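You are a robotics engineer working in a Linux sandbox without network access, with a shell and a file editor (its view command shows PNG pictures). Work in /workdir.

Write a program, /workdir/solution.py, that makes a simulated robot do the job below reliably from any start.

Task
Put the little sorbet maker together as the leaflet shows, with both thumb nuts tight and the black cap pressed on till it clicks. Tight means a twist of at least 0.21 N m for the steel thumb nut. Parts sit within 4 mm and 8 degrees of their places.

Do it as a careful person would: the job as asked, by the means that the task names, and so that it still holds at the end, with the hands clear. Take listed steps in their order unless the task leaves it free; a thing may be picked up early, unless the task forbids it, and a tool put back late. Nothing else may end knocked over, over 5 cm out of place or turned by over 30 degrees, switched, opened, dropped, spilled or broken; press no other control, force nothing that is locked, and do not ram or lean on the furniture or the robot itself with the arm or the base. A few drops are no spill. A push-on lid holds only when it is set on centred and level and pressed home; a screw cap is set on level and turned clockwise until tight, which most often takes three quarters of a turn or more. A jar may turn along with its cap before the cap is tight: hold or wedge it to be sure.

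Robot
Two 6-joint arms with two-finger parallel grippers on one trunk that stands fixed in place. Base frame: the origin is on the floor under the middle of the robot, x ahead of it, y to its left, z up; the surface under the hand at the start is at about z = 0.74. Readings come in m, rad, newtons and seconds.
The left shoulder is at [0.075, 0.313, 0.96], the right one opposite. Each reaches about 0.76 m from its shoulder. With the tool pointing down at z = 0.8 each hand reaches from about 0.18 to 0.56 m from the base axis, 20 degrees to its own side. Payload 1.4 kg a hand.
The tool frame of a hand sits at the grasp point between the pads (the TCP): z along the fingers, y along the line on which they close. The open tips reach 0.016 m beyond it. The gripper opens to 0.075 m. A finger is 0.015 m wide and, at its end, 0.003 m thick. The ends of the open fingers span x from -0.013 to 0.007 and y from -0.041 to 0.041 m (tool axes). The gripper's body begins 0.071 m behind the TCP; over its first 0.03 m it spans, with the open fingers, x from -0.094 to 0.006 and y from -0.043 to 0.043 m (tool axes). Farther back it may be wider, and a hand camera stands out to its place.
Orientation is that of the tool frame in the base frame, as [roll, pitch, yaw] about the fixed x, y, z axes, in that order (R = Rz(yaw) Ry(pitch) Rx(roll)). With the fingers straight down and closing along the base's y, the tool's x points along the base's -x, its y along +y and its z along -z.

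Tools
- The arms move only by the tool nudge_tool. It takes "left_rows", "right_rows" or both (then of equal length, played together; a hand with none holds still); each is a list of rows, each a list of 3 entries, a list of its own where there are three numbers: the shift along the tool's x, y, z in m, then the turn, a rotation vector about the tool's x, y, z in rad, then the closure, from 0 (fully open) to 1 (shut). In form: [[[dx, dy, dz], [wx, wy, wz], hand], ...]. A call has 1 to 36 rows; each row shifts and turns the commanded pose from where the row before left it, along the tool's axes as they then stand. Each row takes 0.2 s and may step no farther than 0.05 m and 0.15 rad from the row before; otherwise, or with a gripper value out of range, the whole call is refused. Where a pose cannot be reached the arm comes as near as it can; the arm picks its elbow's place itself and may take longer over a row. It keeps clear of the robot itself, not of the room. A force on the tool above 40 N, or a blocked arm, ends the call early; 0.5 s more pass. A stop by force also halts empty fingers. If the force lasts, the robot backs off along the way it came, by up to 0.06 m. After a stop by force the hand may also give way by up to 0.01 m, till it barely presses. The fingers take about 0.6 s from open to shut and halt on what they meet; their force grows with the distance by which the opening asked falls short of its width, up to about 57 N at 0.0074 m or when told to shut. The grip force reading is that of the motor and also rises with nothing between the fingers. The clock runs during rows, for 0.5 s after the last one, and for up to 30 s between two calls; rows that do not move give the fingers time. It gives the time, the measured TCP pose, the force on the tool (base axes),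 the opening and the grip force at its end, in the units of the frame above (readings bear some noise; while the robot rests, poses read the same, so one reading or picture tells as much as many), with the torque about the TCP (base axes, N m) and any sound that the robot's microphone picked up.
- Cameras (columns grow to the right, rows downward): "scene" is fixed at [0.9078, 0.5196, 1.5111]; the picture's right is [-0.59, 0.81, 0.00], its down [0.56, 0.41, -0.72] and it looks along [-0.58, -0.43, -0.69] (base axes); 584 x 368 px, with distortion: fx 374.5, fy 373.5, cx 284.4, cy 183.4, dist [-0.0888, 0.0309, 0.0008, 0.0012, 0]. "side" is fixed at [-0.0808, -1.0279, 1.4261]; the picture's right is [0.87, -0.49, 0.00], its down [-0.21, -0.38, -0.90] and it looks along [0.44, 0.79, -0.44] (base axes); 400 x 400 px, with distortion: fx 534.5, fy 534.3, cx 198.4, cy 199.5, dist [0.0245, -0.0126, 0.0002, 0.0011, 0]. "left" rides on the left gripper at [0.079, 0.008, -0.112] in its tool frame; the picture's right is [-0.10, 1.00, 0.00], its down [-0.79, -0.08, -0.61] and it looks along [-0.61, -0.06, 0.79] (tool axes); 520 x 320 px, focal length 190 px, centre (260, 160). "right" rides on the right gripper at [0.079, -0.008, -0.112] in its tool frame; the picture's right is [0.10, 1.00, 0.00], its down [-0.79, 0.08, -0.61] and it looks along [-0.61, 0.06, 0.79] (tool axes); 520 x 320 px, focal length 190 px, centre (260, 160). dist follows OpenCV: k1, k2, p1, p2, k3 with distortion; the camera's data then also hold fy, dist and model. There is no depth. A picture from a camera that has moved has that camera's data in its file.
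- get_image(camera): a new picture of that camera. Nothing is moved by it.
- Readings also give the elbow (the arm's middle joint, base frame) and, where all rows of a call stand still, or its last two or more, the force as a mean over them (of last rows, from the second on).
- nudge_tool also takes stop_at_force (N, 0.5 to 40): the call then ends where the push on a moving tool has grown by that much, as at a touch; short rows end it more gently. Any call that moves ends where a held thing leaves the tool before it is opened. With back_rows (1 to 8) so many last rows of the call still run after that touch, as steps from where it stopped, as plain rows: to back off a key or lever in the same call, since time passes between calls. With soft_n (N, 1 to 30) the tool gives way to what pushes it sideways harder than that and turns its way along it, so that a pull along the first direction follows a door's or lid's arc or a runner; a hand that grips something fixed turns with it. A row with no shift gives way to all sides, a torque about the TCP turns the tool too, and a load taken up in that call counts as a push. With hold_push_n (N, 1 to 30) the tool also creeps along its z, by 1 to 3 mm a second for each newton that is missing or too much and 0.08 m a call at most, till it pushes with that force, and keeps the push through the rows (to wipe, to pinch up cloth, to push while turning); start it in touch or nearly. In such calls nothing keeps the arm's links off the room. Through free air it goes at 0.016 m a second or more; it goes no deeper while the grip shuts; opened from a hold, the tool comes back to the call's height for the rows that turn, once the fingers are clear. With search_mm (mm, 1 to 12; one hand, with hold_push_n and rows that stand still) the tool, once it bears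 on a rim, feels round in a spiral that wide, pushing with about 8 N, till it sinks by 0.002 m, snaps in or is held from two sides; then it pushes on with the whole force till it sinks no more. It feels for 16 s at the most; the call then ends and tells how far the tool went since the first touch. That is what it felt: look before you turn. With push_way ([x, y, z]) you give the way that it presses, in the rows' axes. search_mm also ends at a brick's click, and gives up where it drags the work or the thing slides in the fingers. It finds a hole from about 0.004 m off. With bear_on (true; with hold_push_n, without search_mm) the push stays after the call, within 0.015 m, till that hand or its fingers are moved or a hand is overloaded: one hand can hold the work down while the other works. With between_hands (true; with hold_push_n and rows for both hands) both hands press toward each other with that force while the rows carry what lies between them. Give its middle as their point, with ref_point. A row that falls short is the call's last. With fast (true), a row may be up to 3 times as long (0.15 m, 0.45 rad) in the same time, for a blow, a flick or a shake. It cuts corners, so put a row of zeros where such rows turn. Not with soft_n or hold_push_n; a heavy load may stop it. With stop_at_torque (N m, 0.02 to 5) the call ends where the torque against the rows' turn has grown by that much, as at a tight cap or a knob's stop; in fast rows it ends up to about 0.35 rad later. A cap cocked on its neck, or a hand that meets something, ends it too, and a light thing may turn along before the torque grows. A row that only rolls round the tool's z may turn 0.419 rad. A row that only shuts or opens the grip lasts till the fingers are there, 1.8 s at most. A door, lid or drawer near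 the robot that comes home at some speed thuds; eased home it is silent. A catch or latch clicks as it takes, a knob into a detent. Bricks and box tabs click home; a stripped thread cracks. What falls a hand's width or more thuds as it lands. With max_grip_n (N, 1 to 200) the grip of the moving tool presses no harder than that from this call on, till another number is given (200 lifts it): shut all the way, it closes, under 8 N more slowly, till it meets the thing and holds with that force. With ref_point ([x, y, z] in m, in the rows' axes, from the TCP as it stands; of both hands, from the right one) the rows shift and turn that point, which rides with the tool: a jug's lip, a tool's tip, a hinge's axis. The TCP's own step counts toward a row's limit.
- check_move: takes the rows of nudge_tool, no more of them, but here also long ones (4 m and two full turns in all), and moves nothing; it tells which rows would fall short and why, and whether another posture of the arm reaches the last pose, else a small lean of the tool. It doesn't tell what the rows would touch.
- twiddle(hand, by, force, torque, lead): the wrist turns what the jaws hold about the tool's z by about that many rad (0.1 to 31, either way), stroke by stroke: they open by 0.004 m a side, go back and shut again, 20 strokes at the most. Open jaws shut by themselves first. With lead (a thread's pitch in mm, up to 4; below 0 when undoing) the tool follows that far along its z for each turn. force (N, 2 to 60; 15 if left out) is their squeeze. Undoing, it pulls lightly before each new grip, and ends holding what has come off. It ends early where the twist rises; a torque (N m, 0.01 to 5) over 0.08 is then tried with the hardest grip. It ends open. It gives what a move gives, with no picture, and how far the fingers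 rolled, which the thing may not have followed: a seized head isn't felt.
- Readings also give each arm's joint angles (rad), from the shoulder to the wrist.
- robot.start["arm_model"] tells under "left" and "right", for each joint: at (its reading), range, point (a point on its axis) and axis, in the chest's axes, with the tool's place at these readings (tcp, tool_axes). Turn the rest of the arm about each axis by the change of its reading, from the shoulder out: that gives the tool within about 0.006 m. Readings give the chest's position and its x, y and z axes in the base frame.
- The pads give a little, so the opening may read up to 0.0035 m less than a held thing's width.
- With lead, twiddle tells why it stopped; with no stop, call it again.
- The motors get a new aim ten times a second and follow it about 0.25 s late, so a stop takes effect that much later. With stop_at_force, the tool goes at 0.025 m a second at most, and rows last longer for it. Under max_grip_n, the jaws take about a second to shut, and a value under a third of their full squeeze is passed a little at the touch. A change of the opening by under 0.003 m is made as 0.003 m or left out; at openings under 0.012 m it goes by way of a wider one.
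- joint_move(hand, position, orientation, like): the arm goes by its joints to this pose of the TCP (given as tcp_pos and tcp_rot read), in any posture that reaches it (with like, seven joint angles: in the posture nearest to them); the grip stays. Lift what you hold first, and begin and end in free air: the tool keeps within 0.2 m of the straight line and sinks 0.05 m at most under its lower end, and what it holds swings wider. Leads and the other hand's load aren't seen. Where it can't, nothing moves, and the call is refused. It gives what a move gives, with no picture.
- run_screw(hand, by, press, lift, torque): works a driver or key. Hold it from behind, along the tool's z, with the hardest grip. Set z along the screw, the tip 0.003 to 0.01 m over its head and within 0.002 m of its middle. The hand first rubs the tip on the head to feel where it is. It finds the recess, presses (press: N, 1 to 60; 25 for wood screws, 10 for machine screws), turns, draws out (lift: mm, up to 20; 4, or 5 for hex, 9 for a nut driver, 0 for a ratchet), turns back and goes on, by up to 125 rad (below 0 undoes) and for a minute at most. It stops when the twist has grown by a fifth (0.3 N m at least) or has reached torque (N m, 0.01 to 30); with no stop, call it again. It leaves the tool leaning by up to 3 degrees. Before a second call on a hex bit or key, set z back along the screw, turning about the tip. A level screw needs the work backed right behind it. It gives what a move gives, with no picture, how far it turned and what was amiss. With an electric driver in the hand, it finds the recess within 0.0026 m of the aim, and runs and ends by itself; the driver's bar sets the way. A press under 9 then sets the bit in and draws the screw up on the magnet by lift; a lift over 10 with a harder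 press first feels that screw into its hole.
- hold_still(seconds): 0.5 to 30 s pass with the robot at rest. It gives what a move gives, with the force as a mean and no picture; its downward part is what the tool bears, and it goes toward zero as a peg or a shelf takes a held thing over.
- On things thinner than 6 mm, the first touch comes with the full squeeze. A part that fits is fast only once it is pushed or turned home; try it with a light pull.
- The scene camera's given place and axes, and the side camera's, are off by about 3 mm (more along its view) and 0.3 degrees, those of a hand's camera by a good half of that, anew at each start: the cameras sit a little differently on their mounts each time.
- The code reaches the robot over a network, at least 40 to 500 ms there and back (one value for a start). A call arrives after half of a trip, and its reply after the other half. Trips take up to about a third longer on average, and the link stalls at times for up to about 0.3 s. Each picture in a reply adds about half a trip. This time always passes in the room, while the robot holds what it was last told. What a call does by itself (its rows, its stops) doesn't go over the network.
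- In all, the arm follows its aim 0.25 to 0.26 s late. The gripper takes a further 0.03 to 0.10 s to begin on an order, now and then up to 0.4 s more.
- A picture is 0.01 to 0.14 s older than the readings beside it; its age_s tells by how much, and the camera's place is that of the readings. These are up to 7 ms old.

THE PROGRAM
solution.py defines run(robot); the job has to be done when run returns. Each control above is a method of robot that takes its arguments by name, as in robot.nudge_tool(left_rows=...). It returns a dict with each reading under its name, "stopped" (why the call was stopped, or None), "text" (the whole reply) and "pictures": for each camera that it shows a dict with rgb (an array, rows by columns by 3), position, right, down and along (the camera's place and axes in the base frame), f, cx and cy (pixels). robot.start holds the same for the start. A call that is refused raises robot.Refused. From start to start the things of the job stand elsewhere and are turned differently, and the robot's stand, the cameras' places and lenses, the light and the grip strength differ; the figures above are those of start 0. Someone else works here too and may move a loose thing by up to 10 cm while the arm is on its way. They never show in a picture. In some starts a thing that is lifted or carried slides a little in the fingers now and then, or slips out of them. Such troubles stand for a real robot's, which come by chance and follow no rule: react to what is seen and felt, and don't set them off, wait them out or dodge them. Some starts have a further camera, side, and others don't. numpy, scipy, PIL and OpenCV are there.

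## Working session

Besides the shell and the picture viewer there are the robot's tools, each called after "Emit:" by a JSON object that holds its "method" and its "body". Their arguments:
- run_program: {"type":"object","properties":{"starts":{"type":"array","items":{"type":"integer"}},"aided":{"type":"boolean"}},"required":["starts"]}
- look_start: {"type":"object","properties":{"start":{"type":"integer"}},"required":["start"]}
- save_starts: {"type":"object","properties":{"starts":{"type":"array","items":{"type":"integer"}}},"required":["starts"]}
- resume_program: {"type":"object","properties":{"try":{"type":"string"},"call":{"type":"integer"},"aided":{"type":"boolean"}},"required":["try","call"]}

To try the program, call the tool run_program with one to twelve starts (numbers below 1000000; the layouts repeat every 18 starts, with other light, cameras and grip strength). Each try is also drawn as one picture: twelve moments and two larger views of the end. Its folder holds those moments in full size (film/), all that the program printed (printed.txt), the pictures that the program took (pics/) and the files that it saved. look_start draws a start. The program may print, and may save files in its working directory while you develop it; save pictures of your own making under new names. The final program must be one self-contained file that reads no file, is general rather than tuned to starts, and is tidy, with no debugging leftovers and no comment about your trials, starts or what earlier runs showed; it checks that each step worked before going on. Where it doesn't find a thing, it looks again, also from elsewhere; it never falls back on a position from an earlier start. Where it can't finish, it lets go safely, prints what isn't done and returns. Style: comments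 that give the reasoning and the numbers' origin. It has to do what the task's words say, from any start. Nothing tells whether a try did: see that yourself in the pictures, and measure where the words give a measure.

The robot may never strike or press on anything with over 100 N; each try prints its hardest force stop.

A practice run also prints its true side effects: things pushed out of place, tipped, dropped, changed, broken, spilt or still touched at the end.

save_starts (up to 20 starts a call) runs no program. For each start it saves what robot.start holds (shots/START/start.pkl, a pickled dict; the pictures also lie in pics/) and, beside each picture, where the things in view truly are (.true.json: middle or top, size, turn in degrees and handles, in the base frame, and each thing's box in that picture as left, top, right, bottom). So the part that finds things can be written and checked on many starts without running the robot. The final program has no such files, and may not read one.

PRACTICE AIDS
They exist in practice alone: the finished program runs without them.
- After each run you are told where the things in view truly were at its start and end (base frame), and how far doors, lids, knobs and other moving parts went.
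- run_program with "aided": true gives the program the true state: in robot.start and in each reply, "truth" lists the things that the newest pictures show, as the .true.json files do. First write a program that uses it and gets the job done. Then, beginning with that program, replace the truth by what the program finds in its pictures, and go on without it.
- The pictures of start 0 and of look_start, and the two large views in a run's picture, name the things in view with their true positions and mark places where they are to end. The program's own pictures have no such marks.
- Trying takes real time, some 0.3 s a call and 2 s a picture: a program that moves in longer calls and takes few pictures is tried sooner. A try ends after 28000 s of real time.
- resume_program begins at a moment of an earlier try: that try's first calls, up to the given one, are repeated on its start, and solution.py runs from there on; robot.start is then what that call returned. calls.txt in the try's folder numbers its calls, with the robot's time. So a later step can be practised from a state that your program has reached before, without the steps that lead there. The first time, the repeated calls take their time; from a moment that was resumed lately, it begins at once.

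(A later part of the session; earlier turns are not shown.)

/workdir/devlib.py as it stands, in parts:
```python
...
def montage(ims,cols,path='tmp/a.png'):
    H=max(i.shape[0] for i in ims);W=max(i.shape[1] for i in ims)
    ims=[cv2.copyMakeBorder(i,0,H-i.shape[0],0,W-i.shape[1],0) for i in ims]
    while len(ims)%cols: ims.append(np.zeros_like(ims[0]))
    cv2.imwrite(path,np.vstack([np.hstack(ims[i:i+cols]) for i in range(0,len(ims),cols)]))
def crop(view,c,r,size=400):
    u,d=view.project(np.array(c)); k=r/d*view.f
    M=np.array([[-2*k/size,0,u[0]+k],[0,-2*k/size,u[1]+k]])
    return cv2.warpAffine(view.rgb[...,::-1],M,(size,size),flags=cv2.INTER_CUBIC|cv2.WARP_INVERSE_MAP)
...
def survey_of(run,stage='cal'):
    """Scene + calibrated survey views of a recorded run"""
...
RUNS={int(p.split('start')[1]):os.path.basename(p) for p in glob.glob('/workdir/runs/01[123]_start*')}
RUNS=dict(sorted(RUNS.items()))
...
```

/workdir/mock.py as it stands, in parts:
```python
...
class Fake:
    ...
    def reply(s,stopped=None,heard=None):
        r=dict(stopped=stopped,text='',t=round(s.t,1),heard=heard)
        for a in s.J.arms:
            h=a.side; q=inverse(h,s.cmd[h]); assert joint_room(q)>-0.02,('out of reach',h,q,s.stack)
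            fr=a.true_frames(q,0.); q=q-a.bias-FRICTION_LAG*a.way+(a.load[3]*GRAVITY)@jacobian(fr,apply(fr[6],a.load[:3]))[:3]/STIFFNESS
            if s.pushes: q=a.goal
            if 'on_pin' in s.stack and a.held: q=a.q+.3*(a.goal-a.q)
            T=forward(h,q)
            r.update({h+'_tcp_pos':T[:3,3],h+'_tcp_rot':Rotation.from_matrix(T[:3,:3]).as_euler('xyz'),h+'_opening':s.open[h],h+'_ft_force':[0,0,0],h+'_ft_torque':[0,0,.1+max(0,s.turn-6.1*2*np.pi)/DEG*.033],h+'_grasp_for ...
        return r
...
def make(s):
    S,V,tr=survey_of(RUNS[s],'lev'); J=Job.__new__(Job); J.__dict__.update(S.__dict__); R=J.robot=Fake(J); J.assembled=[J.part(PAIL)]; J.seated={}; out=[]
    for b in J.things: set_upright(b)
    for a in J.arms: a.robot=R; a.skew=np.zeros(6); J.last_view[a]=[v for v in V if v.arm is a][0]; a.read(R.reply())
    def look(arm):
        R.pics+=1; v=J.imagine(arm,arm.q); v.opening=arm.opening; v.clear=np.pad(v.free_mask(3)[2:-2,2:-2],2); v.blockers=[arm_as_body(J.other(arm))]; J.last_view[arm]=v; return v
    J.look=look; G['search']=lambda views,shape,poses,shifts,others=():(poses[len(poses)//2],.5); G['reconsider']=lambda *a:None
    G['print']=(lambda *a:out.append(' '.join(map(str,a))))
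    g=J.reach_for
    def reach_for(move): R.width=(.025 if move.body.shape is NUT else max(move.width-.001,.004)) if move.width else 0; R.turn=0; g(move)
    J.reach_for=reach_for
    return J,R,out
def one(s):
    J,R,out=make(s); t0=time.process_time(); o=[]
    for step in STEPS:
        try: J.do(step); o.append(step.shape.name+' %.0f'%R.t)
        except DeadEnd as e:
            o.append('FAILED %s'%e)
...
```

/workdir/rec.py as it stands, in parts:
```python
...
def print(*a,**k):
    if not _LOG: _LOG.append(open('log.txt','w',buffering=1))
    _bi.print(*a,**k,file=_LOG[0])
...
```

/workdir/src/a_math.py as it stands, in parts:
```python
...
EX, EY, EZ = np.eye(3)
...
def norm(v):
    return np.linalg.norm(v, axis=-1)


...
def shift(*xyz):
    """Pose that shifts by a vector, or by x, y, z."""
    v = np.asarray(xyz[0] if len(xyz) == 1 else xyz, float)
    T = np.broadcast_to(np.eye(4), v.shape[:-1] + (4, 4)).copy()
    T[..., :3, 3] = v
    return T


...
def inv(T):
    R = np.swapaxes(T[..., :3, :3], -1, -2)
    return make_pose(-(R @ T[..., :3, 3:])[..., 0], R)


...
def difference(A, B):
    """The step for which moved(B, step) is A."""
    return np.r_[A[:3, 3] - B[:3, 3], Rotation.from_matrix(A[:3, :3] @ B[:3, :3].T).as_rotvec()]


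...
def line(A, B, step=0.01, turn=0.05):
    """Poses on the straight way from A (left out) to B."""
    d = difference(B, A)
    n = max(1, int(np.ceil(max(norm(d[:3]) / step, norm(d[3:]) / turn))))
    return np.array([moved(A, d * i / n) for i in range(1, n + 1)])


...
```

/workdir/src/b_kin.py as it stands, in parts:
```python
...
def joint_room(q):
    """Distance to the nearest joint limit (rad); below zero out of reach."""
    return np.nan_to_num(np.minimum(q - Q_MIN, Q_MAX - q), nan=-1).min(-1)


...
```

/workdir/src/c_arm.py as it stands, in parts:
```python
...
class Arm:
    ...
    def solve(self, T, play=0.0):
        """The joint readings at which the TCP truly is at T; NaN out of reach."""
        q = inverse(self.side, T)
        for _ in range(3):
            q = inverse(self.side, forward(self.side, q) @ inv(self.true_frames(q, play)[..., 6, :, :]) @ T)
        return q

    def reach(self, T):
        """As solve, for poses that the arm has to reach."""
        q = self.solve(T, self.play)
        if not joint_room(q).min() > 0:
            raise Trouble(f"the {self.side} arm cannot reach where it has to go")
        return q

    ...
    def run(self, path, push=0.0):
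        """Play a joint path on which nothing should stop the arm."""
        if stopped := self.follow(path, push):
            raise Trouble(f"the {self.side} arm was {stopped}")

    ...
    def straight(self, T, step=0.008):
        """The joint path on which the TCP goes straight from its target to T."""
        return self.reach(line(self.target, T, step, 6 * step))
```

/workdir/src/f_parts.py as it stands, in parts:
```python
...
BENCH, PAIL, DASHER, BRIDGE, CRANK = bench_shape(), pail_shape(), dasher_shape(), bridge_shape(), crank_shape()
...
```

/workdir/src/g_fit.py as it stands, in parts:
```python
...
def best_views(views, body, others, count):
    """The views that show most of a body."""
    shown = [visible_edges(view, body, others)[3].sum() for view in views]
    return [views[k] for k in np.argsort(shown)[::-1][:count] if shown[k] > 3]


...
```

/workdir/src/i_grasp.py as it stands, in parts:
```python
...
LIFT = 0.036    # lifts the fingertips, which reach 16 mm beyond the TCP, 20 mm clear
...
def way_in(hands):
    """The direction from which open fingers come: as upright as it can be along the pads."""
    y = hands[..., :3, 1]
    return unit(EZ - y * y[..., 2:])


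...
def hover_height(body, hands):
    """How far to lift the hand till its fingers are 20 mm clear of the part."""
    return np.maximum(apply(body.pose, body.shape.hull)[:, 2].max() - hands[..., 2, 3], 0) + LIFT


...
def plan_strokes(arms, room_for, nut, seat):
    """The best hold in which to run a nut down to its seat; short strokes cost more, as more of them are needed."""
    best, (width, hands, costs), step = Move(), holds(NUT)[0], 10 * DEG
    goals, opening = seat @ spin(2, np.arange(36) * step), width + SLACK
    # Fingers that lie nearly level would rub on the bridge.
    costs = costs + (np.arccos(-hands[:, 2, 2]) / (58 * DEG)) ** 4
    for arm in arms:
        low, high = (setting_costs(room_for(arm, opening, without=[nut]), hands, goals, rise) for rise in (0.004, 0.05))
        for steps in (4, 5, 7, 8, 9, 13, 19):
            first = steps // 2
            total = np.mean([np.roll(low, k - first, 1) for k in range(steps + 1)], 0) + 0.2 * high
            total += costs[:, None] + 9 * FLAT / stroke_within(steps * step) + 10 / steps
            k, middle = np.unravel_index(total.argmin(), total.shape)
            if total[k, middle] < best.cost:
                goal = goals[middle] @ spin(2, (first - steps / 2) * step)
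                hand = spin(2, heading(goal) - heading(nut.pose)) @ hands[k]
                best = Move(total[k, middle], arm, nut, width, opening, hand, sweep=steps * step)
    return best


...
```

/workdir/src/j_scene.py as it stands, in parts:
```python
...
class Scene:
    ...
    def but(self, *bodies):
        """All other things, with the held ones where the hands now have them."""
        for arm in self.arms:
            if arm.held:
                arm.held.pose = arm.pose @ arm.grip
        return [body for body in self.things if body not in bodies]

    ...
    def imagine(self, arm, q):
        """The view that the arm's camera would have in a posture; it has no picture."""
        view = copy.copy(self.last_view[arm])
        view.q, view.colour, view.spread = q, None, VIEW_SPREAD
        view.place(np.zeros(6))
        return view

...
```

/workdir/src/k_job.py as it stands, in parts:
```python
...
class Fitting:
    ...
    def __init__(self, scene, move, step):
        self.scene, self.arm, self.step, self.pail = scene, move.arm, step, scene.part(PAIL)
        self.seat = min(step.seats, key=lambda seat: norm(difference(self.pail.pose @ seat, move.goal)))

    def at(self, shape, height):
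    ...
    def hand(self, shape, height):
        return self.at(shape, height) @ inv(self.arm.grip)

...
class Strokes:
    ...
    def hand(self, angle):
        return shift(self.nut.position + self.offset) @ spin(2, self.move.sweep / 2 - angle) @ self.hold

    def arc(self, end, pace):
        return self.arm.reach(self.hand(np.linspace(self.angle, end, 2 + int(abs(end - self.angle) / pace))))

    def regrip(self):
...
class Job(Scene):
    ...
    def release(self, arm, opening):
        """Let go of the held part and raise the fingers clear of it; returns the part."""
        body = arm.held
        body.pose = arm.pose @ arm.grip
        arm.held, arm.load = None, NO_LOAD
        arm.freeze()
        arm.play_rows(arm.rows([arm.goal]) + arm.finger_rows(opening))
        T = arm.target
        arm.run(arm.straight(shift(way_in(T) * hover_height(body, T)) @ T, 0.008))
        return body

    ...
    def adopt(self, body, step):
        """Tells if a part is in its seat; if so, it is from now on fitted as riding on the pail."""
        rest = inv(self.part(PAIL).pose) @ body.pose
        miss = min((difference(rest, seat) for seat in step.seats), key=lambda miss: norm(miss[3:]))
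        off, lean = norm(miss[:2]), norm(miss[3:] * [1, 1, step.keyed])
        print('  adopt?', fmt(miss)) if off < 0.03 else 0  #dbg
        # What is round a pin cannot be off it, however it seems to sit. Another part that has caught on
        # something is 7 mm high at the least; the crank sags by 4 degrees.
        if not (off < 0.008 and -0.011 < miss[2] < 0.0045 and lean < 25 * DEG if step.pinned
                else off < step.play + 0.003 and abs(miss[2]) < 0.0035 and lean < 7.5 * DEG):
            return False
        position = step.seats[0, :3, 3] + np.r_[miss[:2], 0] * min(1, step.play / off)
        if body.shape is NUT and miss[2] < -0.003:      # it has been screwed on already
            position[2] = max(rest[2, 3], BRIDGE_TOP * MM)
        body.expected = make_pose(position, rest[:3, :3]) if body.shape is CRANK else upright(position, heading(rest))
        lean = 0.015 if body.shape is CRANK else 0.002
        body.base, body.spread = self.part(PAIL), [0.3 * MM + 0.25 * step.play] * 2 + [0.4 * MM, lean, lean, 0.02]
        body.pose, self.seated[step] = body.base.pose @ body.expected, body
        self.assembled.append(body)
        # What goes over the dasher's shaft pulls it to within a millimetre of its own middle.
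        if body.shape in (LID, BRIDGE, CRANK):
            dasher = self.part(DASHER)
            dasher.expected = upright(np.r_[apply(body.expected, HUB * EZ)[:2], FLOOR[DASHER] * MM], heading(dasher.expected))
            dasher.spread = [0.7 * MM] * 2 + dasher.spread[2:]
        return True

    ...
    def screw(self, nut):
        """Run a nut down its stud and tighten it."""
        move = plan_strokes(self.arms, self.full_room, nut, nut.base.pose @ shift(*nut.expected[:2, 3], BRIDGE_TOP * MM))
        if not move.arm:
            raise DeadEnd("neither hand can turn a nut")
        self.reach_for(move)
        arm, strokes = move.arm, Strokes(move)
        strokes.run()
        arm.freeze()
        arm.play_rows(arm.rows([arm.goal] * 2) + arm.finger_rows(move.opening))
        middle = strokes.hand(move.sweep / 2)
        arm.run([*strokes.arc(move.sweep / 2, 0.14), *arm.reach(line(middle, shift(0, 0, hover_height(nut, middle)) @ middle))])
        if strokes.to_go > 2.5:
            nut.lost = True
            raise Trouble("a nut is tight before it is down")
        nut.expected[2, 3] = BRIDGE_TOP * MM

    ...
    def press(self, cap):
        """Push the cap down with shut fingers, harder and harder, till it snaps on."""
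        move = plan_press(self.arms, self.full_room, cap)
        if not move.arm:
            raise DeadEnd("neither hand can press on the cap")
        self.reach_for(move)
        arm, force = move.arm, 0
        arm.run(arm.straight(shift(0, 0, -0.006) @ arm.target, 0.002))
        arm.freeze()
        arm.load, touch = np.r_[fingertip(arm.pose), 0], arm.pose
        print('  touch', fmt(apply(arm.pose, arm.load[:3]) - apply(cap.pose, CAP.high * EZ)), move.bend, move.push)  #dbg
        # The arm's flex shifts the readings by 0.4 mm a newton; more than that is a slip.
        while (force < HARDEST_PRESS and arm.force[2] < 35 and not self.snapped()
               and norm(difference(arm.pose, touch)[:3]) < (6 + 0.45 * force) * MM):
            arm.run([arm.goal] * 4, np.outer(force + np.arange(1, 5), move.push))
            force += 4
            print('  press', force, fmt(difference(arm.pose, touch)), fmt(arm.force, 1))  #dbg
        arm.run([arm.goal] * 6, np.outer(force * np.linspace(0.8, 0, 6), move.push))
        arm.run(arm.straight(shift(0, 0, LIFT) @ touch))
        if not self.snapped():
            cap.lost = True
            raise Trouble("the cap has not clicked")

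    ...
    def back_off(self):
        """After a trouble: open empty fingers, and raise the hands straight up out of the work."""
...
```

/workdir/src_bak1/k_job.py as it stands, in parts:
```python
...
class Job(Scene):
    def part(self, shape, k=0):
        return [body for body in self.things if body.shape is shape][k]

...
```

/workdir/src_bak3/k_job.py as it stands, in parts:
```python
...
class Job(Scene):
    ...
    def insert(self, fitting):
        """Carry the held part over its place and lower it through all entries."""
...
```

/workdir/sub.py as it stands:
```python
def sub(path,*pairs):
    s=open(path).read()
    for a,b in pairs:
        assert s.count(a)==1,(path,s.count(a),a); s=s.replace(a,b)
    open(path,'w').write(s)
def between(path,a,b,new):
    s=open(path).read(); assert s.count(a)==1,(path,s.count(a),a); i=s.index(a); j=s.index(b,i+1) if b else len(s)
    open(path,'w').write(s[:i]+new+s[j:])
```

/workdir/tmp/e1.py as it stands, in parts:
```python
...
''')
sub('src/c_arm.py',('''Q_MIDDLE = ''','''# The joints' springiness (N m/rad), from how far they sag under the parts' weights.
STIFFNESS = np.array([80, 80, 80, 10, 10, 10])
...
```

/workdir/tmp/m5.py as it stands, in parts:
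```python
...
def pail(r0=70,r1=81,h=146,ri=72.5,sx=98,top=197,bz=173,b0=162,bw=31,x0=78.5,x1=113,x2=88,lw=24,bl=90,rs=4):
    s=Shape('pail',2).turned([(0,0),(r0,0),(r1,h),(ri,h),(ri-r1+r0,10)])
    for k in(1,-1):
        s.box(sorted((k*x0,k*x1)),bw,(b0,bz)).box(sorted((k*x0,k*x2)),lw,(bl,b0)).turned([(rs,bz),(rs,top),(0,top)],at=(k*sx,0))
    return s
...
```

```bash
cd /workdir && python3 - <<'E'
from sub import *
sub('mock.py',
("            if s.pushes: q=a.goal\n","            q=a.goal\n            if a.held and ('lower' in s.stack and 'on_pin' not in s.stack or 'set_down' in s.stack and 'travel' not in s.stack): q=a.solve(shift(0,0,.003)@a.target,a.play)\n"),
("R.pics+=1; v=J.imagine(arm,arm.q);","R.pics+=1; J.last_view[arm].play=arm.play.copy(); v=J.imagine(arm,arm.q);"),
("    J.reach_for=reach_for\n","    J.reach_for=reach_for\n    bo=J.back_off; n=[0]\n    def back_off():\n        n[0]+=1; bo()\n        if n[0]>3: raise RuntimeError('too many')\n    J.back_off=back_off\n"))
E
time python3 mock.py 7 10; cat tmp/mock7.txt | cut -c1-200 | grep -v -e sighted -e measured | head -120
```

```text
 7 can 44 | dasher 102 | lid 148 | bridge 196 | nut 458 | nut 706 | crank 756 | cap 833 calls 284 rows 3298 pics 74 cpu 48
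     Trouble: the left arm cannot reach where it has to go t 752.3
10 can 38 | dasher 86 | lid 148 | bridge 203 | nut 453 | nut 702 | crank 742 | cap 814 calls 271 rows 3236 pics 76 cpu 51
can right 1.8 width 2.0 pitch 36 36 sweep 0 t 0
   arrive [0.0, -0.0, 0.0, 0.0, 0.0, 0.0] [0.0, -0.0, 0.0, 0.0, -0.0, 0.0] [0.0, 0.0, -0.0, 0.0, -0.0, 0.0]
  at pick [-0.0, 0.0, -0.0] [0.0, -0.0, 0.0, 0.0, 0.0, 0.0]
  closed [0.0, 0.0, 0.0, 0.0, -0.0, 0.0] 0.004 0
  lifted [-0.2, 0.2, -0.8, -0.5, 1.3, -0.0] 0.004 [0, 0, 0]
  observer options 60 [-0.95 -0.02  0.88  0.57  0.65  1.3 ] [-161.1, 147.3, 257.8] 1.1
   arrive [-0.0, -0.0, 0.0, 0.0, 0.0, 0.0] [-0.0, -0.0, 0.0, 0.0, -0.0, 0.0] [-0.0, 0.0, -0.0, 0.0, 0.0, -0.0]
    trim [[-1.3, -1.1]] [4.8]
    trim [[-0.2, -0.1]] [5.4]
  dip pail 30.0 [[-1.8, -1.6, -6.0]] [0, 0, 0]
  seat [0.0, -0.0, 0.0, -0.0, -0.1, 0.1] [0, 0, 0]
  adopt? [-0.0, -0.0, 0.0, -0.1, 0.1, 0.1]
dasher right 0.2 width 12.0 pitch 48 48 sweep 0 t 43.6
   arrive [-0.0, 0.0, 0.0, 0.0, 0.0, 0.0] [-0.0, 0.0, -0.0, 0.0, 0.0, -0.0] [-0.0, 0.0, -0.0, 0.0, -0.0, 0.0]
  at pick [0.0, -0.0, -0.0] [-0.0, 0.0, 0.0, 0.0, 0.0, 0.0]
  closed [0.0, -0.0, 0.0, 0.0, 0.0, -0.0] 0.011 0
  lifted [-0.1, -0.0, -0.5, 0.1, 1.4, 0.0] 0.011 [0, 0, 0]
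  observer options 60 [-1.27  0.14  0.71  0.62  0.95  1.2 ] [-208.2, 48.6, 171.7] 1.1
   arrive [-0.0, -0.0, 0.0, 0.0, 0.0, 0.0] [-0.0, 0.0, -0.0, 0.0, 0.0, 0.0] [0.0, 0.0, -0.0, 0.0, -0.0, 0.0]
  sink can 135.0 -6.0
  seat [0.2, 0.2, 0.7, 0.8, -1.0, 0.0] [0, 0, 0]
  adopt? [0.2, -0.2, 0.7, -0.9, -0.9, 0.0]
lid left 2.0 width 28.0 pitch 30 30 sweep 0 t 101.9
   arrive [-0.0, 0.0, 0.0, -0.0, 0.1, 0.0] [0.0, 0.0, 0.0, -0.0, -0.0, -0.0] [0.0, -0.0, -0.0, 0.0, -0.0, -0.0]
  at pick [0.0, -0.0, -0.0] [-0.0, 0.0, 0.0, -0.0, 0.1, 0.0]
  closed [-0.0, 0.0, 0.0, -0.0, 0.1, 0.0] 0.027 0
  lifted [-0.7, -0.0, -0.6, 0.9, 0.4, 0.0] 0.027 [0, 0, 0]
  observer options 60 [ 0.28 -0.23  1.06 -0.19  0.38  0.93] [-250.7, -199.1, 74.2] 1.1
   arrive [-0.0, 0.0, 0.0, -0.0, 0.0, 0.0] [-0.0, 0.0, -0.0, 0.0, -0.0, -0.0] [0.0, -0.0, -0.0, 0.0, -0.0, -0.0]
  sink dasher 189.0 -6.0
  sink dasher 178.0 -6.0
  sink dasher 158.0 -6.0
   arrive [-0.0, 0.0, 0.0, -0.0, 0.0, 0.0] [0.0, 0.0, -0.0, 0.0, 0.0, 0.0] [0.0, -0.0, -0.0, 0.0, -0.0, 0.0]
    trim [[-0.4, 0.6]] [4.5]
  dip can 135.0 [[-1.1, 1.4, -6.0]] [0, 0, 0]
  seat [-0.1, 0.1, -0.5, 0.8, 1.0, 0.0] [0, 0, 0]
  adopt? [0.1, 0.1, -0.5, 1.1, -0.7, 0.0]
bridge left 1.4 width 30.0 pitch 36 36 sweep 0 t 147.8
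   arrive [0.0, 0.0, 0.0, -0.0, -0.0, 0.0] [-0.0, -0.0, 0.0, -0.0, 0.0, 0.0] [0.0, 0.0, -0.0, 0.0, -0.0, 0.0]
  at pick [-0.0, 0.1, -0.0] [0.0, -0.1, 0.0, -0.0, -0.0, -0.1]
  closed [0.0, -0.0, -0.0, -0.1, 0.0, -0.1] 0.028999999999999998 0
  lifted [-0.3, -0.0, -0.7, -0.3, 1.3, -0.1] 0.028999999999999998 [0, 0, 0]
  observer options 60 [ 0.39  0.51 -0.57  1.14  0.16 -0.04] [-90.2, -226.7, 155.2] 1.0
   arrive [-0.0, -0.0, 0.0, -0.0, 0.0, -0.0] [0.0, -0.0, 0.0, -0.0, -0.0, 0.0] [0.0, 0.0, -0.0, 0.0, -0.0, 0.0]
  sink dasher 196.0 -6.5
  sink dasher 185.0 -6.0
   arrive [-0.0, -0.0, 0.0, -0.0, 0.0, -0.0] [0.0, 0.0, 0.0, -0.0, -0.0, 0.0] [0.0, 0.0, -0.0, 0.0, -0.0, 0.0]
    trim [[-0.1, 0.1], [-0.1, 0.1]] [4.5, 4.5]
  dip pail 197.0 [[-0.4, 0.3, -6.3], [-0.4, 0.3, -4.7]] [0, 0, 0]
  sink dasher 165.0 -6.5
  seat [0.2, 0.2, 0.6, -0.6, -1.2, 0.7] [0, 0, 0]
  adopt? [0.3, -0.2, 0.6, -1.2, 0.6, 0.7]
nut left 1.9 width 28.9 pitch 6 6 sweep 0 t 195.9
   arrive [-0.0, 0.0, 0.0, -0.0, 0.0, 0.0] [-0.0, -0.0, 0.0, 0.0, 0.0, 0.0] [0.0, 0.0, -0.0, 0.0, -0.0, -0.0]
  at pick [0.0, -0.0, -0.0] [-0.0, 0.0, 0.0, -0.0, 0.0, 0.0]
  closed [0.0, -0.0, 0.0, -0.0, -0.0, 0.0] 0.025 0
  lifted [-0.4, 0.1, -0.4, -0.6, 1.4, -0.0] 0.025 [0, 0, 0]
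  observer options 60 [ 1.3   0.57  0.41 -0.32 -0.86 -1.47] [-211.3, -142.4, 52.8] 1.3
   arrive [-0.0, 0.0, 0.0, -0.0, 0.0, 0.0] [-0.0, -0.0, 0.0, -0.0, -0.0, 0.0] [0.0, 0.0, -0.0, 0.0, -0.0, -0.0]
    trim [[-0.2, 0.1]] [4.5]
  dip pail 197.0 [[-0.4, 0.3, -5.5]] [0, 0, 0]
  tug [2.2, 0.5, 0.2] 1.0
  seat [0.2, 0.4, -0.3, 0.4, 1.0, 1.1] [0, 0, 0]
  adopt? [0.4, -0.1, -0.3, 1.0, -0.3, 1.1]
nut left 6.2 width 28.9 pitch 12 False sweep 190 t 248.4
   arrive [0.0, 0.0, 0.0, -0.0, 0.0, -0.0] [0.0, 0.0, 0.0, -0.0, -0.0, 0.0] [0.0, 0.0, -0.0, 0.0, 0.0, -0.0]
  at pick [-0.0, -0.1, -0.0] [0.0, 0.1, 0.0, -0.1, 0.0, 0.4]
   regrip 35 35 [0.2, 0.4, -0.4] [0.0, 0.0, 0.0] 0.025
   turn 35 180 to go 5.60 off [1.0, 2.6, 0.3] tq [0.0, 0.0, 100.0] open 0.025 0
   regrip 0 0 [0.8, 2.1, 0.2] [0.1, 0.1, -0.2] 0.025
   turn 0 180 to go 5.10 off [1.1, 3.5, 0.6] tq [0.0, 0.0, 100.0] open 0.025 0
   regrip 0 0 [0.5, 1.0, 0.1] [0.4, 1.2, -0.1] 0.025
   turn 0 180 to go 4.60 off [1.3, 4.1, 0.6] tq [0.0, 0.0, 100.0] open 0.025 0
   regrip 0 0 [0.4, 0.5, 0.0] [0.5, 1.8, -0.0] 0.025
   turn 0 180 to go 4.11 off [1.3, 4.4, 0.6] tq [0.0, 0.0, 100.0] open 0.025 0
   regrip 0 0 [0.3, 0.2, 0.0] [0.6, 2.1, -0.0] 0.025
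   turn 0 180 to go 3.61 off [1.4, 4.5, 0.6] tq [0.0, 0.0, 100.0] open 0.025 0
   regrip 0 0 [0.3, 0.1, 0.0] [0.6, 2.2, -0.0] 0.025
   turn 0 180 to go 3.11 off [1.4, 4.6, 0.6] tq [0.0, 0.0, 100.0] open 0.025 0
   regrip 0 0 [0.3, 0.0, 0.0] [0.6, 2.3, -0.0] 0.025
   turn 0 180 to go 2.61 off [1.4, 4.6, 0.6] tq [0.0, 0.0, 100.0] open 0.025 0
   regrip 0 0 [0.2, -0.0, 0.0] [0.7, 2.3, -0.0] 0.025
   turn 0 180 to go 2.11 off [1.4, 4.6, 0.7] tq [0.0, 0.0, 100.0] open 0.025 0
   regrip 0 0 [0.2, -0.0, 0.0] [0.7, 2.3, -0.0] 0.025
   turn 0 180 to go 1.62 off [1.4, 4.7, 0.7] tq [0.0, 0.0, 100.0] open 0.025 0
   regrip 0 0 [0.2, -0.0, 0.0] [0.7, 2.3, -0.0] 0.025
   turn 0 180 to go 1.12 off [1.4, 4.7, 0.7] tq [0.0, 0.0, 100.0] open 0.025 0
   regrip 0 0 [0.2, -0.1, 0.0] [0.7, 2.3, 0.0] 0.025
   turn 0 180 to go 0.62 off [1.4, 4.7, 0.7] tq [0.0, 0.0, 100.0] open 0.025 0
   regrip 0 0 [0.2, -0.1, 0.0] [0.7, 2.3, 0.0] 0.025
   turn 0 180 to go 0.12 off [1.4, 4.7, 0.7] tq [0.0, 0.0, 100.0] open 0.025 0
   regrip 0 0 [0.2, -0.1, 0.0] [0.7, 2.3, 0.0] 0.025
   >> 440.0 stopped: torque [] ['heard']
   turn 0 180 to go 0.00 off [1.4, 4.7, 0.2] tq [0.0, 0.0, 138.9] open 0.025 0
   regrip 0 0 [0.2, -0.1, -0.0] [0.7, 2.3, 0.0] 0.025
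   turn 0 2 to go 0.00 off [0.7, 2.2, -0.3] tq [0.0, 0.0, 222.3] open 0.025 0
   turn 2 4 to go 0.00 off [0.7, 2.3, 0.0] tq [0.0, 0.0, 290.4] open 0.025 0
   turn 4 6 to go 0.00 off [0.7, 2.3, 0.0] tq [0.0, 0.0, 355.4] open 0.025 0
   turn 6 8 to go 0.00 off [0.7, 2.4, 0.0] tq [0.0, 0.0, 421.5] open 0.025 0
   turn 8 10 to go 0.00 off [0.7, 2.5, 0.0] tq [0.0, 0.0, 487.3] open 0.025 0
   turn 10 12 to go 0.00 off [0.7, 2.5, 0.0] tq [0.0, 0.0, 554.0] open 0.025 0
nut left 2.3 width 28.9 pitch 24 24 sweep 0 t 457.9
   arrive [-0.0, 0.0, 0.0, -0.0, 0.0, -0.0] [0.0, 0.0, 0.0, -0.0, 0.0, -0.0] [0.0, 0.0, -0.0, 0.0, 0.0, -0.0]
  at pick [0.0, -0.0, -0.0] [-0.0, 0.0, 0.0, -0.0, 0.0, 0.0]
  closed [0.0, -0.0, 0.0, -0.0, -0.0, 0.0] 0.025 0
  lifted [-0.3, -0.0, -0.6, -0.1, 1.5, 0.0] 0.025 [0, 0, 0]
  observer options 60 [ 0.1  -0.07  0.62  0.5   0.39  0.44] [-211.1, -175.5, 59.7] 1.5
   arrive [-0.0, 0.0, 0.0, -0.0, 0.0, -0.0] [0.0, -0.0, 0.0, -0.0, -0.0, 0.0] [0.0, 0.0, -0.0, 0.0, 0.0, -0.0]
    trim [[-0.1, 0.1]] [4.5]
  dip pail 197.0 [[-0.2, 0.4, -5.4]] [0, 0, 0]
  tug [-0.7, 0.0, -2.6] 1.1
  seat [-0.0, 0.0, -0.5, 0.6, 0.9, -0.0] [0, 0, 0]
  adopt? [0.0, 0.0, -0.5, 0.9, -0.6, -0.0]
nut right 8.2 width 28.9 pitch 30 False sweep 130 t 492.9
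   arrive [-0.0, -0.0, 0.0, 0.0, 0.0, 0.0] [0.0, -0.0, 0.0, -0.0, -0.0, 0.0] [-0.0, 0.0, -0.0, -0.0, -0.0, 0.0]
  at pick [-0.0, 0.0, -0.4] [0.0, -0.0, 0.4, 0.3, -0.8, 0.3]
   regrip 25 25 [1.3, -2.1, 0.0] [0.0, 0.0, 0.0] 0.025
   turn 25 120 to go 5.73 off [1.0, -2.9, 0.3] tq [0.0, 0.0, 100.0] open 0.025 0
   regrip 0 0 [1.6, -1.3, 0.1] [-0.2, -0.7, 0.0] 0.025
   turn 0 120 to go 5.40 off [1.1, -3.6, 0.4] tq [0.0, 0.0, 100.0] open 0.025 0
real	0m52.805s
user	1m40.733s
sys	0m0.330s
```

```bash
cd /workdir && python3 - <<'E'
from sub import *
sub('src/c_arm.py',
("""        return self.reach(line(self.target, T, step, 6 * step))
""","""        return self.reach(line(self.target, T, step, 6 * step))

    def withdraw(self, way):
        \"\"\"Shift the hand by way, or as far along it as the arm reaches.\"\"\"
        path = self.solve(line(self.target, shift(way) @ self.target, 0.008), self.play)
        self.run(list(itertools.takewhile(lambda q: joint_room(q) > 0.01, path)))
"""))
sub('src/k_job.py',
("""        T = arm.target
        arm.run(arm.straight(shift(way_in(T) * hover_height(body, T)) @ T, 0.008))
""","""        arm.withdraw(way_in(arm.target) * hover_height(body, arm.target))
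"""),
("""        return self.arm.reach(self.hand(np.linspace(self.angle, end, 2 + int(abs(end - self.angle) / pace))))
""","""        \"\"\"The joint path round the nut; each gear takes up its play in the direction in which it is going.\"\"\"
        hands = self.hand(np.linspace(self.angle, end, 2 + int(abs(end - self.angle) / pace)))
        return self.arm.solve(hands, np.clip(np.gradient(self.arm.reach(hands), axis=0) / 0.002, -1, 1))
"""),
("""        middle = strokes.hand(move.sweep / 2)
        arm.run([*strokes.arc(move.sweep / 2, 0.14), *arm.reach(line(middle, shift(0, 0, hover_height(nut, middle)) @ middle))])
""","""        arm.run(strokes.arc(move.sweep / 2, 0.14))
        arm.withdraw(hover_height(nut, arm.target) * EZ)
"""),
("        arm.run(arm.straight(shift(0, 0, LIFT) @ touch))\n","        arm.withdraw(LIFT * EZ)\n"),
("min(1, step.play / off)","step.play / max(off, step.play)"),
)
E
time python3 mock.py
```

```text
 0 can 38 | dasher 85 | lid 136 | bridge 183 | nut 430 | nut 694 | crank 739 | cap 816 calls 282 rows 3228 pics 76 cpu 50
     Trouble: the left arm cannot reach where it has to go t 444.0
 1 can 43 | dasher 96 | lid 151 | bridge 200 | nut 454 | nut 748 | crank 794 | cap 870 calls 318 rows 3390 pics 76 cpu 48
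 2 can 76 | dasher 129 | lid 197 | bridge 254 | nut 512 | nut 815 | crank 853 | cap 928 calls 333 rows 3625 pics 79 cpu 49
 3 can 39 | dasher 88 | lid 145 | bridge 199 | nut 468 | nut 714 | crank 791 | cap 867 calls 295 rows 3428 pics 79 cpu 61
 4 can 37 | dasher 82 | lid 145 | bridge 199 | nut 461 | FAILED no way was found to take the nut | crank 497 | cap 580 calls 209 rows 2274 pics 65 cpu 44
 5 can 37 | dasher 84 | lid 141 | bridge 192 | nut 461 | nut 707 | crank 748 | cap 824 calls 286 rows 3242 pics 76 cpu 49
 6 can 39 | dasher 88 | lid 147 | bridge 200 | nut 461 | nut 721 | FAILED no way was found to take the crank | cap 790 calls 263 rows 3150 pics 67 cpu 51
 7 can 44 | dasher 102 | lid 148 | bridge 196 | nut 458 | nut 711 | crank 760 | cap 838 calls 286 rows 3321 pics 76 cpu 46
 8 can 39 | dasher 88 | lid 145 | bridge 198 | nut 450 | nut 711 | crank 755 | cap 839 calls 284 rows 3323 pics 76 cpu 48
 9 can 42 | dasher 95 | lid 147 | bridge 202 | nut 447 | nut 705 | crank 747 | cap 815 calls 275 rows 3229 pics 76 cpu 47
10 can 38 | dasher 86 | lid 148 | bridge 203 | nut 453 | nut 705 | crank 744 | cap 816 calls 272 rows 3244 pics 76 cpu 50
11 can 37 | dasher 83 | lid 134 | bridge 179 | nut 444 | nut 744 | crank 787 | cap 857 calls 316 rows 3327 pics 76 cpu 47
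12 can 37 | dasher 85 | lid 135 | bridge 183 | nut 421 |                 ~~~~~~~~~~~~~~^^^^^^^
  File "/workdir/src/c_arm.py", line 105, in reach
    raise Trouble(f"the {self.side} arm cannot reach where it has to go")
dev.Trouble: the right arm cannot reach where it has to go

During handling of the above exception, another exception occurred:

Traceback (most recent call last):
  File "/workdir/mock.py", line 54, in one
    try: J.do(step); o.append(step.shape.name+' %.0f'%R.t)
         ~~~~^^^^^^
  File "/workdir/src/k_job.py", line 666, in do
    self.back_off()
    ~~~~~~~~~~~~~^^
  File "/workdir/mock.py", line 48, in back_off
    if n[0]>3: raise RuntimeError('too many')
               ^^^^^^^^^^^^^^^^^^^^^^^^^^^^^^
RuntimeError: too many
 calls 198 rows 1977 pics 62 cpu 39
     Trouble: the right arm cannot reach where it has to go t 482.5
     Trouble: the right arm cannot reach where it has to go t 494.8
     Trouble: the right arm cannot reach where it has to go t 507.1
     Trouble: the right arm cannot reach where it has to go t 519.4
13 can 38 | dasher 86 | lid 138 | bridge 195 | nut 459 | nut 719 | crank 767 | cap 854 calls 293 rows 3380 pics 76 cpu 47
14 can 37 | dasher 94 | lid 142 | FAILED no way was found to take the bridge | nut 395 | nut 656 | crank 698 | cap 783 calls 262 rows 3126 pics 67 cpu 50
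15 can 40 | dasher 92 | lid 148 | FAILED no way was found to take the bridge | nut 418 | nut 681 | crank 730 | cap 802 calls 270 rows 3195 pics 67 cpu 45
16 can 36 | dasher 87 | lid 131 | bridge 183 | nut 437 | nut 685 | crank 724 | cap 804 calls 268 rows 3197 pics 76 cpu 50
17 can 41 | dasher 93 | lid 150 | FAILED no way was found to take the bridge | nut 416 | nut 661 | crank 703 | cap 775 calls 249 rows 3123 pics 67 cpu 47
real	7m25.701s
user	14m34.066s
sys	0m0.654s
```

```bash
cd /workdir; for d in runs/01[4-9]* runs/02*; do echo $d $(grep -h checkpoint $d/log.txt 2>/dev/null | awk '{print $3,$5,$NF}' | tr '\n' '|'); done; grep -n -B12 "Trouble" tmp/mock12.txt | grep -v -e measured | head -40 | cut -c1-200; grep -n -B6 "Trouble" tmp/mock0.txt | cut -c1-200
```

```text
runs/014_start9
runs/015_start9
runs/016_start9
runs/017_start1
runs/017_start5
runs/017_start7
runs/017_start9
runs/018_start1
runs/018_start10 survey 52 813|0can 78 902|1dasher 100 988|2lid 131 1107|3bridge 167 1271|4nut 277 1664|nuton5 374 2008|5nut 556 2752|6crank 641 3128|
runs/018_start12 survey 52 833|0can 83 943|
runs/018_start16 survey 52 823|0can 82 926|
runs/018_start2
runs/018_start5
runs/018_start7 survey 52 821|0can 82 918|
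runs/018_start9
runs/019_start19 survey 54 211|0can 90 318|1dasher 119 411|2lid 157 507|3bridge 224 694|
runs/019_start23 survey 54 212|0can 84 308|1dasher 121 439|2lid 175 633|3bridge 219 770|4nut 350 1204|5nut 446 1898|6crank 487 2024|
runs/019_start25 survey 54 234|0can 94 387|1dasher 168 629|2lid 212 767|3bridge 256 928|4nut 396 1750|
runs/019_start27 survey 54 231|0can 103 380|1dasher 132 468|2lid 176 588|3bridge 219 750|4nut 355 1465|5nut 579 2774|6crank 647 3093|
runs/019_start28 survey 54 230|0can 90 347|1dasher 122 464|2lid 168 595|3bridge 214 751|
runs/019_start30 survey 54 225|0can 82 311|
runs/020_start1
runs/021_start1
237-  adopt? [-0.0, -0.0, -0.6, -0.3, -1.0, 0.0]
238-nut right 13.7 width 28.9 pitch 42 False sweep 80 t 462.9
239-  sighted pail [0.0, 0.0, 0.0, 0.0, 0.0, 0.0] 0.69 288
240-  sighted pail [0.0, 0.0, 0.0, 0.0, 0.0, 0.0] 0.68 116
241-  sighted nut [0.0, 0.0, 0.0, 0.0, 0.0, 0.0] 0.68 120
242-   arrive [0.0, 0.0, 0.0, 0.0, 0.0, 0.0] [-0.0, -0.0, -0.0, 0.0, 0.0, -0.0] [0.0, 0.0, -0.0, 0.0, -0.0, 0.0]
243-  at pick [-0.1, 0.2, -0.0] [0.1, -0.2, 0.0, 0.2, 0.1, -0.3]
244:Trouble: the right arm cannot reach where it has to go t 482.5
245-nut right 13.7 width 28.9 pitch 42 False sweep 80 t 484.5
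246-  sighted pail [0.0, 0.0, 0.0, 0.0, 0.0, 0.0] 0.69 291
247-  sighted pail [0.0, 0.0, 0.0, 0.0, 0.0, 0.0] 0.68 116
248-  sighted nut [0.0, 0.0, 0.0, 0.0, 0.0, 0.0] 0.68 120
249-   arrive [0.0, 0.0, 0.0, 0.0, 0.0, 0.0] [0.0, -0.0, 0.0, -0.0, 0.0, 0.0] [0.0, 0.0, -0.0, 0.0, -0.0, 0.0]
250-  at pick [-0.1, 0.2, -0.0] [0.1, -0.2, 0.0, 0.0, -0.0, 0.0]
251:Trouble: the right arm cannot reach where it has to go t 494.8
252-nut right 13.7 width 28.9 pitch 42 False sweep 80 t 496.8
253-  sighted pail [0.0, 0.0, 0.0, 0.0, 0.0, 0.0] 0.69 291
254-  sighted pail [0.0, 0.0, 0.0, 0.0, 0.0, 0.0] 0.68 116
255-  sighted nut [0.0, 0.0, 0.0, 0.0, 0.0, 0.0] 0.68 120
256-   arrive [0.0, 0.0, 0.0, 0.0, 0.0, 0.0] [0.0, -0.0, 0.0, -0.0, 0.0, 0.0] [0.0, 0.0, -0.0, 0.0, -0.0, 0.0]
257-  at pick [-0.1, 0.2, -0.0] [0.1, -0.2, 0.0, 0.0, -0.0, 0.0]
258:Trouble: the right arm cannot reach where it has to go t 507.1
259-nut right 13.7 width 28.9 pitch 42 False sweep 80 t 509.1
260-  sighted pail [0.0, 0.0, 0.0, 0.0, 0.0, 0.0] 0.69 291
261-  sighted pail [0.0, 0.0, 0.0, 0.0, 0.0, 0.0] 0.68 116
262-  sighted nut [0.0, 0.0, 0.0, 0.0, 0.0, 0.0] 0.68 120
263-   arrive [0.0, 0.0, 0.0, 0.0, 0.0, 0.0] [0.0, -0.0, 0.0, -0.0, 0.0, 0.0] [0.0, 0.0, -0.0, 0.0, -0.0, 0.0]
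264-  at pick [-0.1, 0.2, -0.0] [0.1, -0.2, 0.0, 0.0, -0.0, 0.0]
265:Trouble: the right arm cannot reach where it has to go t 519.4
202-  sighted nut [0.0, 0.0, 0.0, 0.0, 0.0, 0.0] 0.66 55
203-  sighted nut [0.0, 0.0, 0.0, 0.0, 0.0, 0.0] 0.68 95
204-   arrive [0.0, -0.0, 0.0, 0.0, -0.0, 0.0] [0.0, -0.0, 0.0, 0.0, -0.0, 0.0] [0.0, 0.0, -0.0, 0.0, -0.0, 0.0]
205-  at pick [-0.0, 0.0, -0.0] [0.0, -0.0, 0.0, 0.1, -0.0, 1.6]
206-  closed [0.0, 0.0, 0.0, 0.4, -0.0, 1.6] 0.025 0
207-  lifted [-0.4, 0.1, -0.4, -0.2, 1.5, -0.0] 0.025 [0, 0, 0]
208:Trouble: the left arm cannot reach where it has to go t 444.0
```

```bash
cd /workdir && python3 - <<'E'
from sub import *
sub('src/k_job.py',
("        self.seat = min(step.seats, key=lambda seat: norm(difference(self.pail.pose @ seat, move.goal)))\n",
 "        hand = inv(self.pail.pose) @ move.goal @ move.hand\n        self.seat = min(step.seats, key=lambda seat: norm(difference(seat, hand @ self.arm.grip)))\n"))
sub('src/i_grasp.py',("for rise in (0.004, 0.05))","for rise in (0.009, 0.05))"))
E
cat > tmp/q1.py <<'E'
import sys; sys.path.insert(0,'/workdir')
from mock import *
ims=[]
for s in (8,14,15,17):
    S,V,tr=survey_of(RUNS[s],'lev'); b=S.part(BRIDGE); B=S.part(BENCH)
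    r=inv(B.pose)@b.pose
    print(s,'bridge in bench',r[:3,3],Rotation.from_matrix(r[:3,:3]).as_euler('xyz',degrees=True),b.score,'world',b.position,tr['iron bridge'][0]['centre'],tr['iron bridge'][0]['tilt'])
    print('   others',[(o.shape.name,(inv(B.pose)@o.pose)[:3,3].round(3).tolist()) for o in S.things if o.shape is not BENCH and o is not b])
    for v in best_views(V,b,S.but(b),2): ims.append(crop(v,b.position,0.14,450))
montage(ims,4)
E
python3 tmp/q1.py
```

```text
8 bridge in bench [-0.0212  0.0015  0.018 ] [-16.9501  -3.7611  78.1312] 0.7829885168119851 world [0.498  0.3274 0.7583] [0.492, 0.329, 0.765] 18
   others [('pail', [-0.163, -0.268, -0.001]), ('can', [-0.034, -0.515, -0.001]), ('lid', [-0.176, -0.522, -0.0]), ('dasher', [-0.071, -0.642, -0.001]), ('crank', [-0.114, 0.117, 0.011]), ('cap', [-0.123, -0.074, 0.007]), ('nut', [-0.222, -0.042, 0.001]), ('nut', [-0.144, 0.17, 0.001])]
14 bridge in bench [-0.0487 -0.0101  0.0157] [ 25.9748   1.3039 101.0145] 0.8125412366251713 world [0.4146 0.2741 0.7558] [0.419, 0.268, 0.762] 25
   others [('pail', [-0.046, -0.264, -0.001]), ('can', [-0.06, -0.497, 0.0]), ('lid', [-0.222, -0.381, 0.001]), ('dasher', [-0.158, -0.604, 0.0]), ('crank', [-0.162, 0.164, 0.001]), ('cap', [-0.196, -0.038, -0.001]), ('nut', [-0.094, 0.147, -0.0]), ('nut', [-0.204, -0.229, 0.0])]
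15 bridge in bench [-0.0543 -0.0048  0.0155] [ 1.325   4.1401 97.9302] 0.8756906853202047 world [0.5697 0.2726 0.7556] [0.561, 0.273, 0.762] 4
   others [('pail', [-0.138, -0.265, -0.001]), ('can', [-0.037, -0.462, -0.001]), ('lid', [-0.18, -0.492, 0.0]), ('dasher', [-0.047, -0.599, -0.0]), ('crank', [-0.229, 0.012, 0.002]), ('cap', [-0.181, -0.03, 0.001]), ('nut', [-0.232, -0.104, 0.001]), ('nut', [-0.186, -0.488, 0.002])]
17 bridge in bench [-0.0679  0.0121  0.0137] [  25.836    -0.1543 -123.8316] 0.8014603966855041 world [0.4456 0.2933 0.7538] [0.445, 0.29, 0.76] 27
   others [('pail', [-0.064, -0.26, -0.001]), ('can', [-0.017, -0.487, -0.0]), ('lid', [-0.17, -0.463, 0.0]), ('dasher', [-0.041, -0.606, 0.0]), ('crank', [-0.22, -0.271, 0.002]), ('cap', [-0.212, -0.156, -0.001]), ('nut', [-0.221, 0.039, 0.001]), ('nut', [-0.227, -0.023, 0.001])]
```

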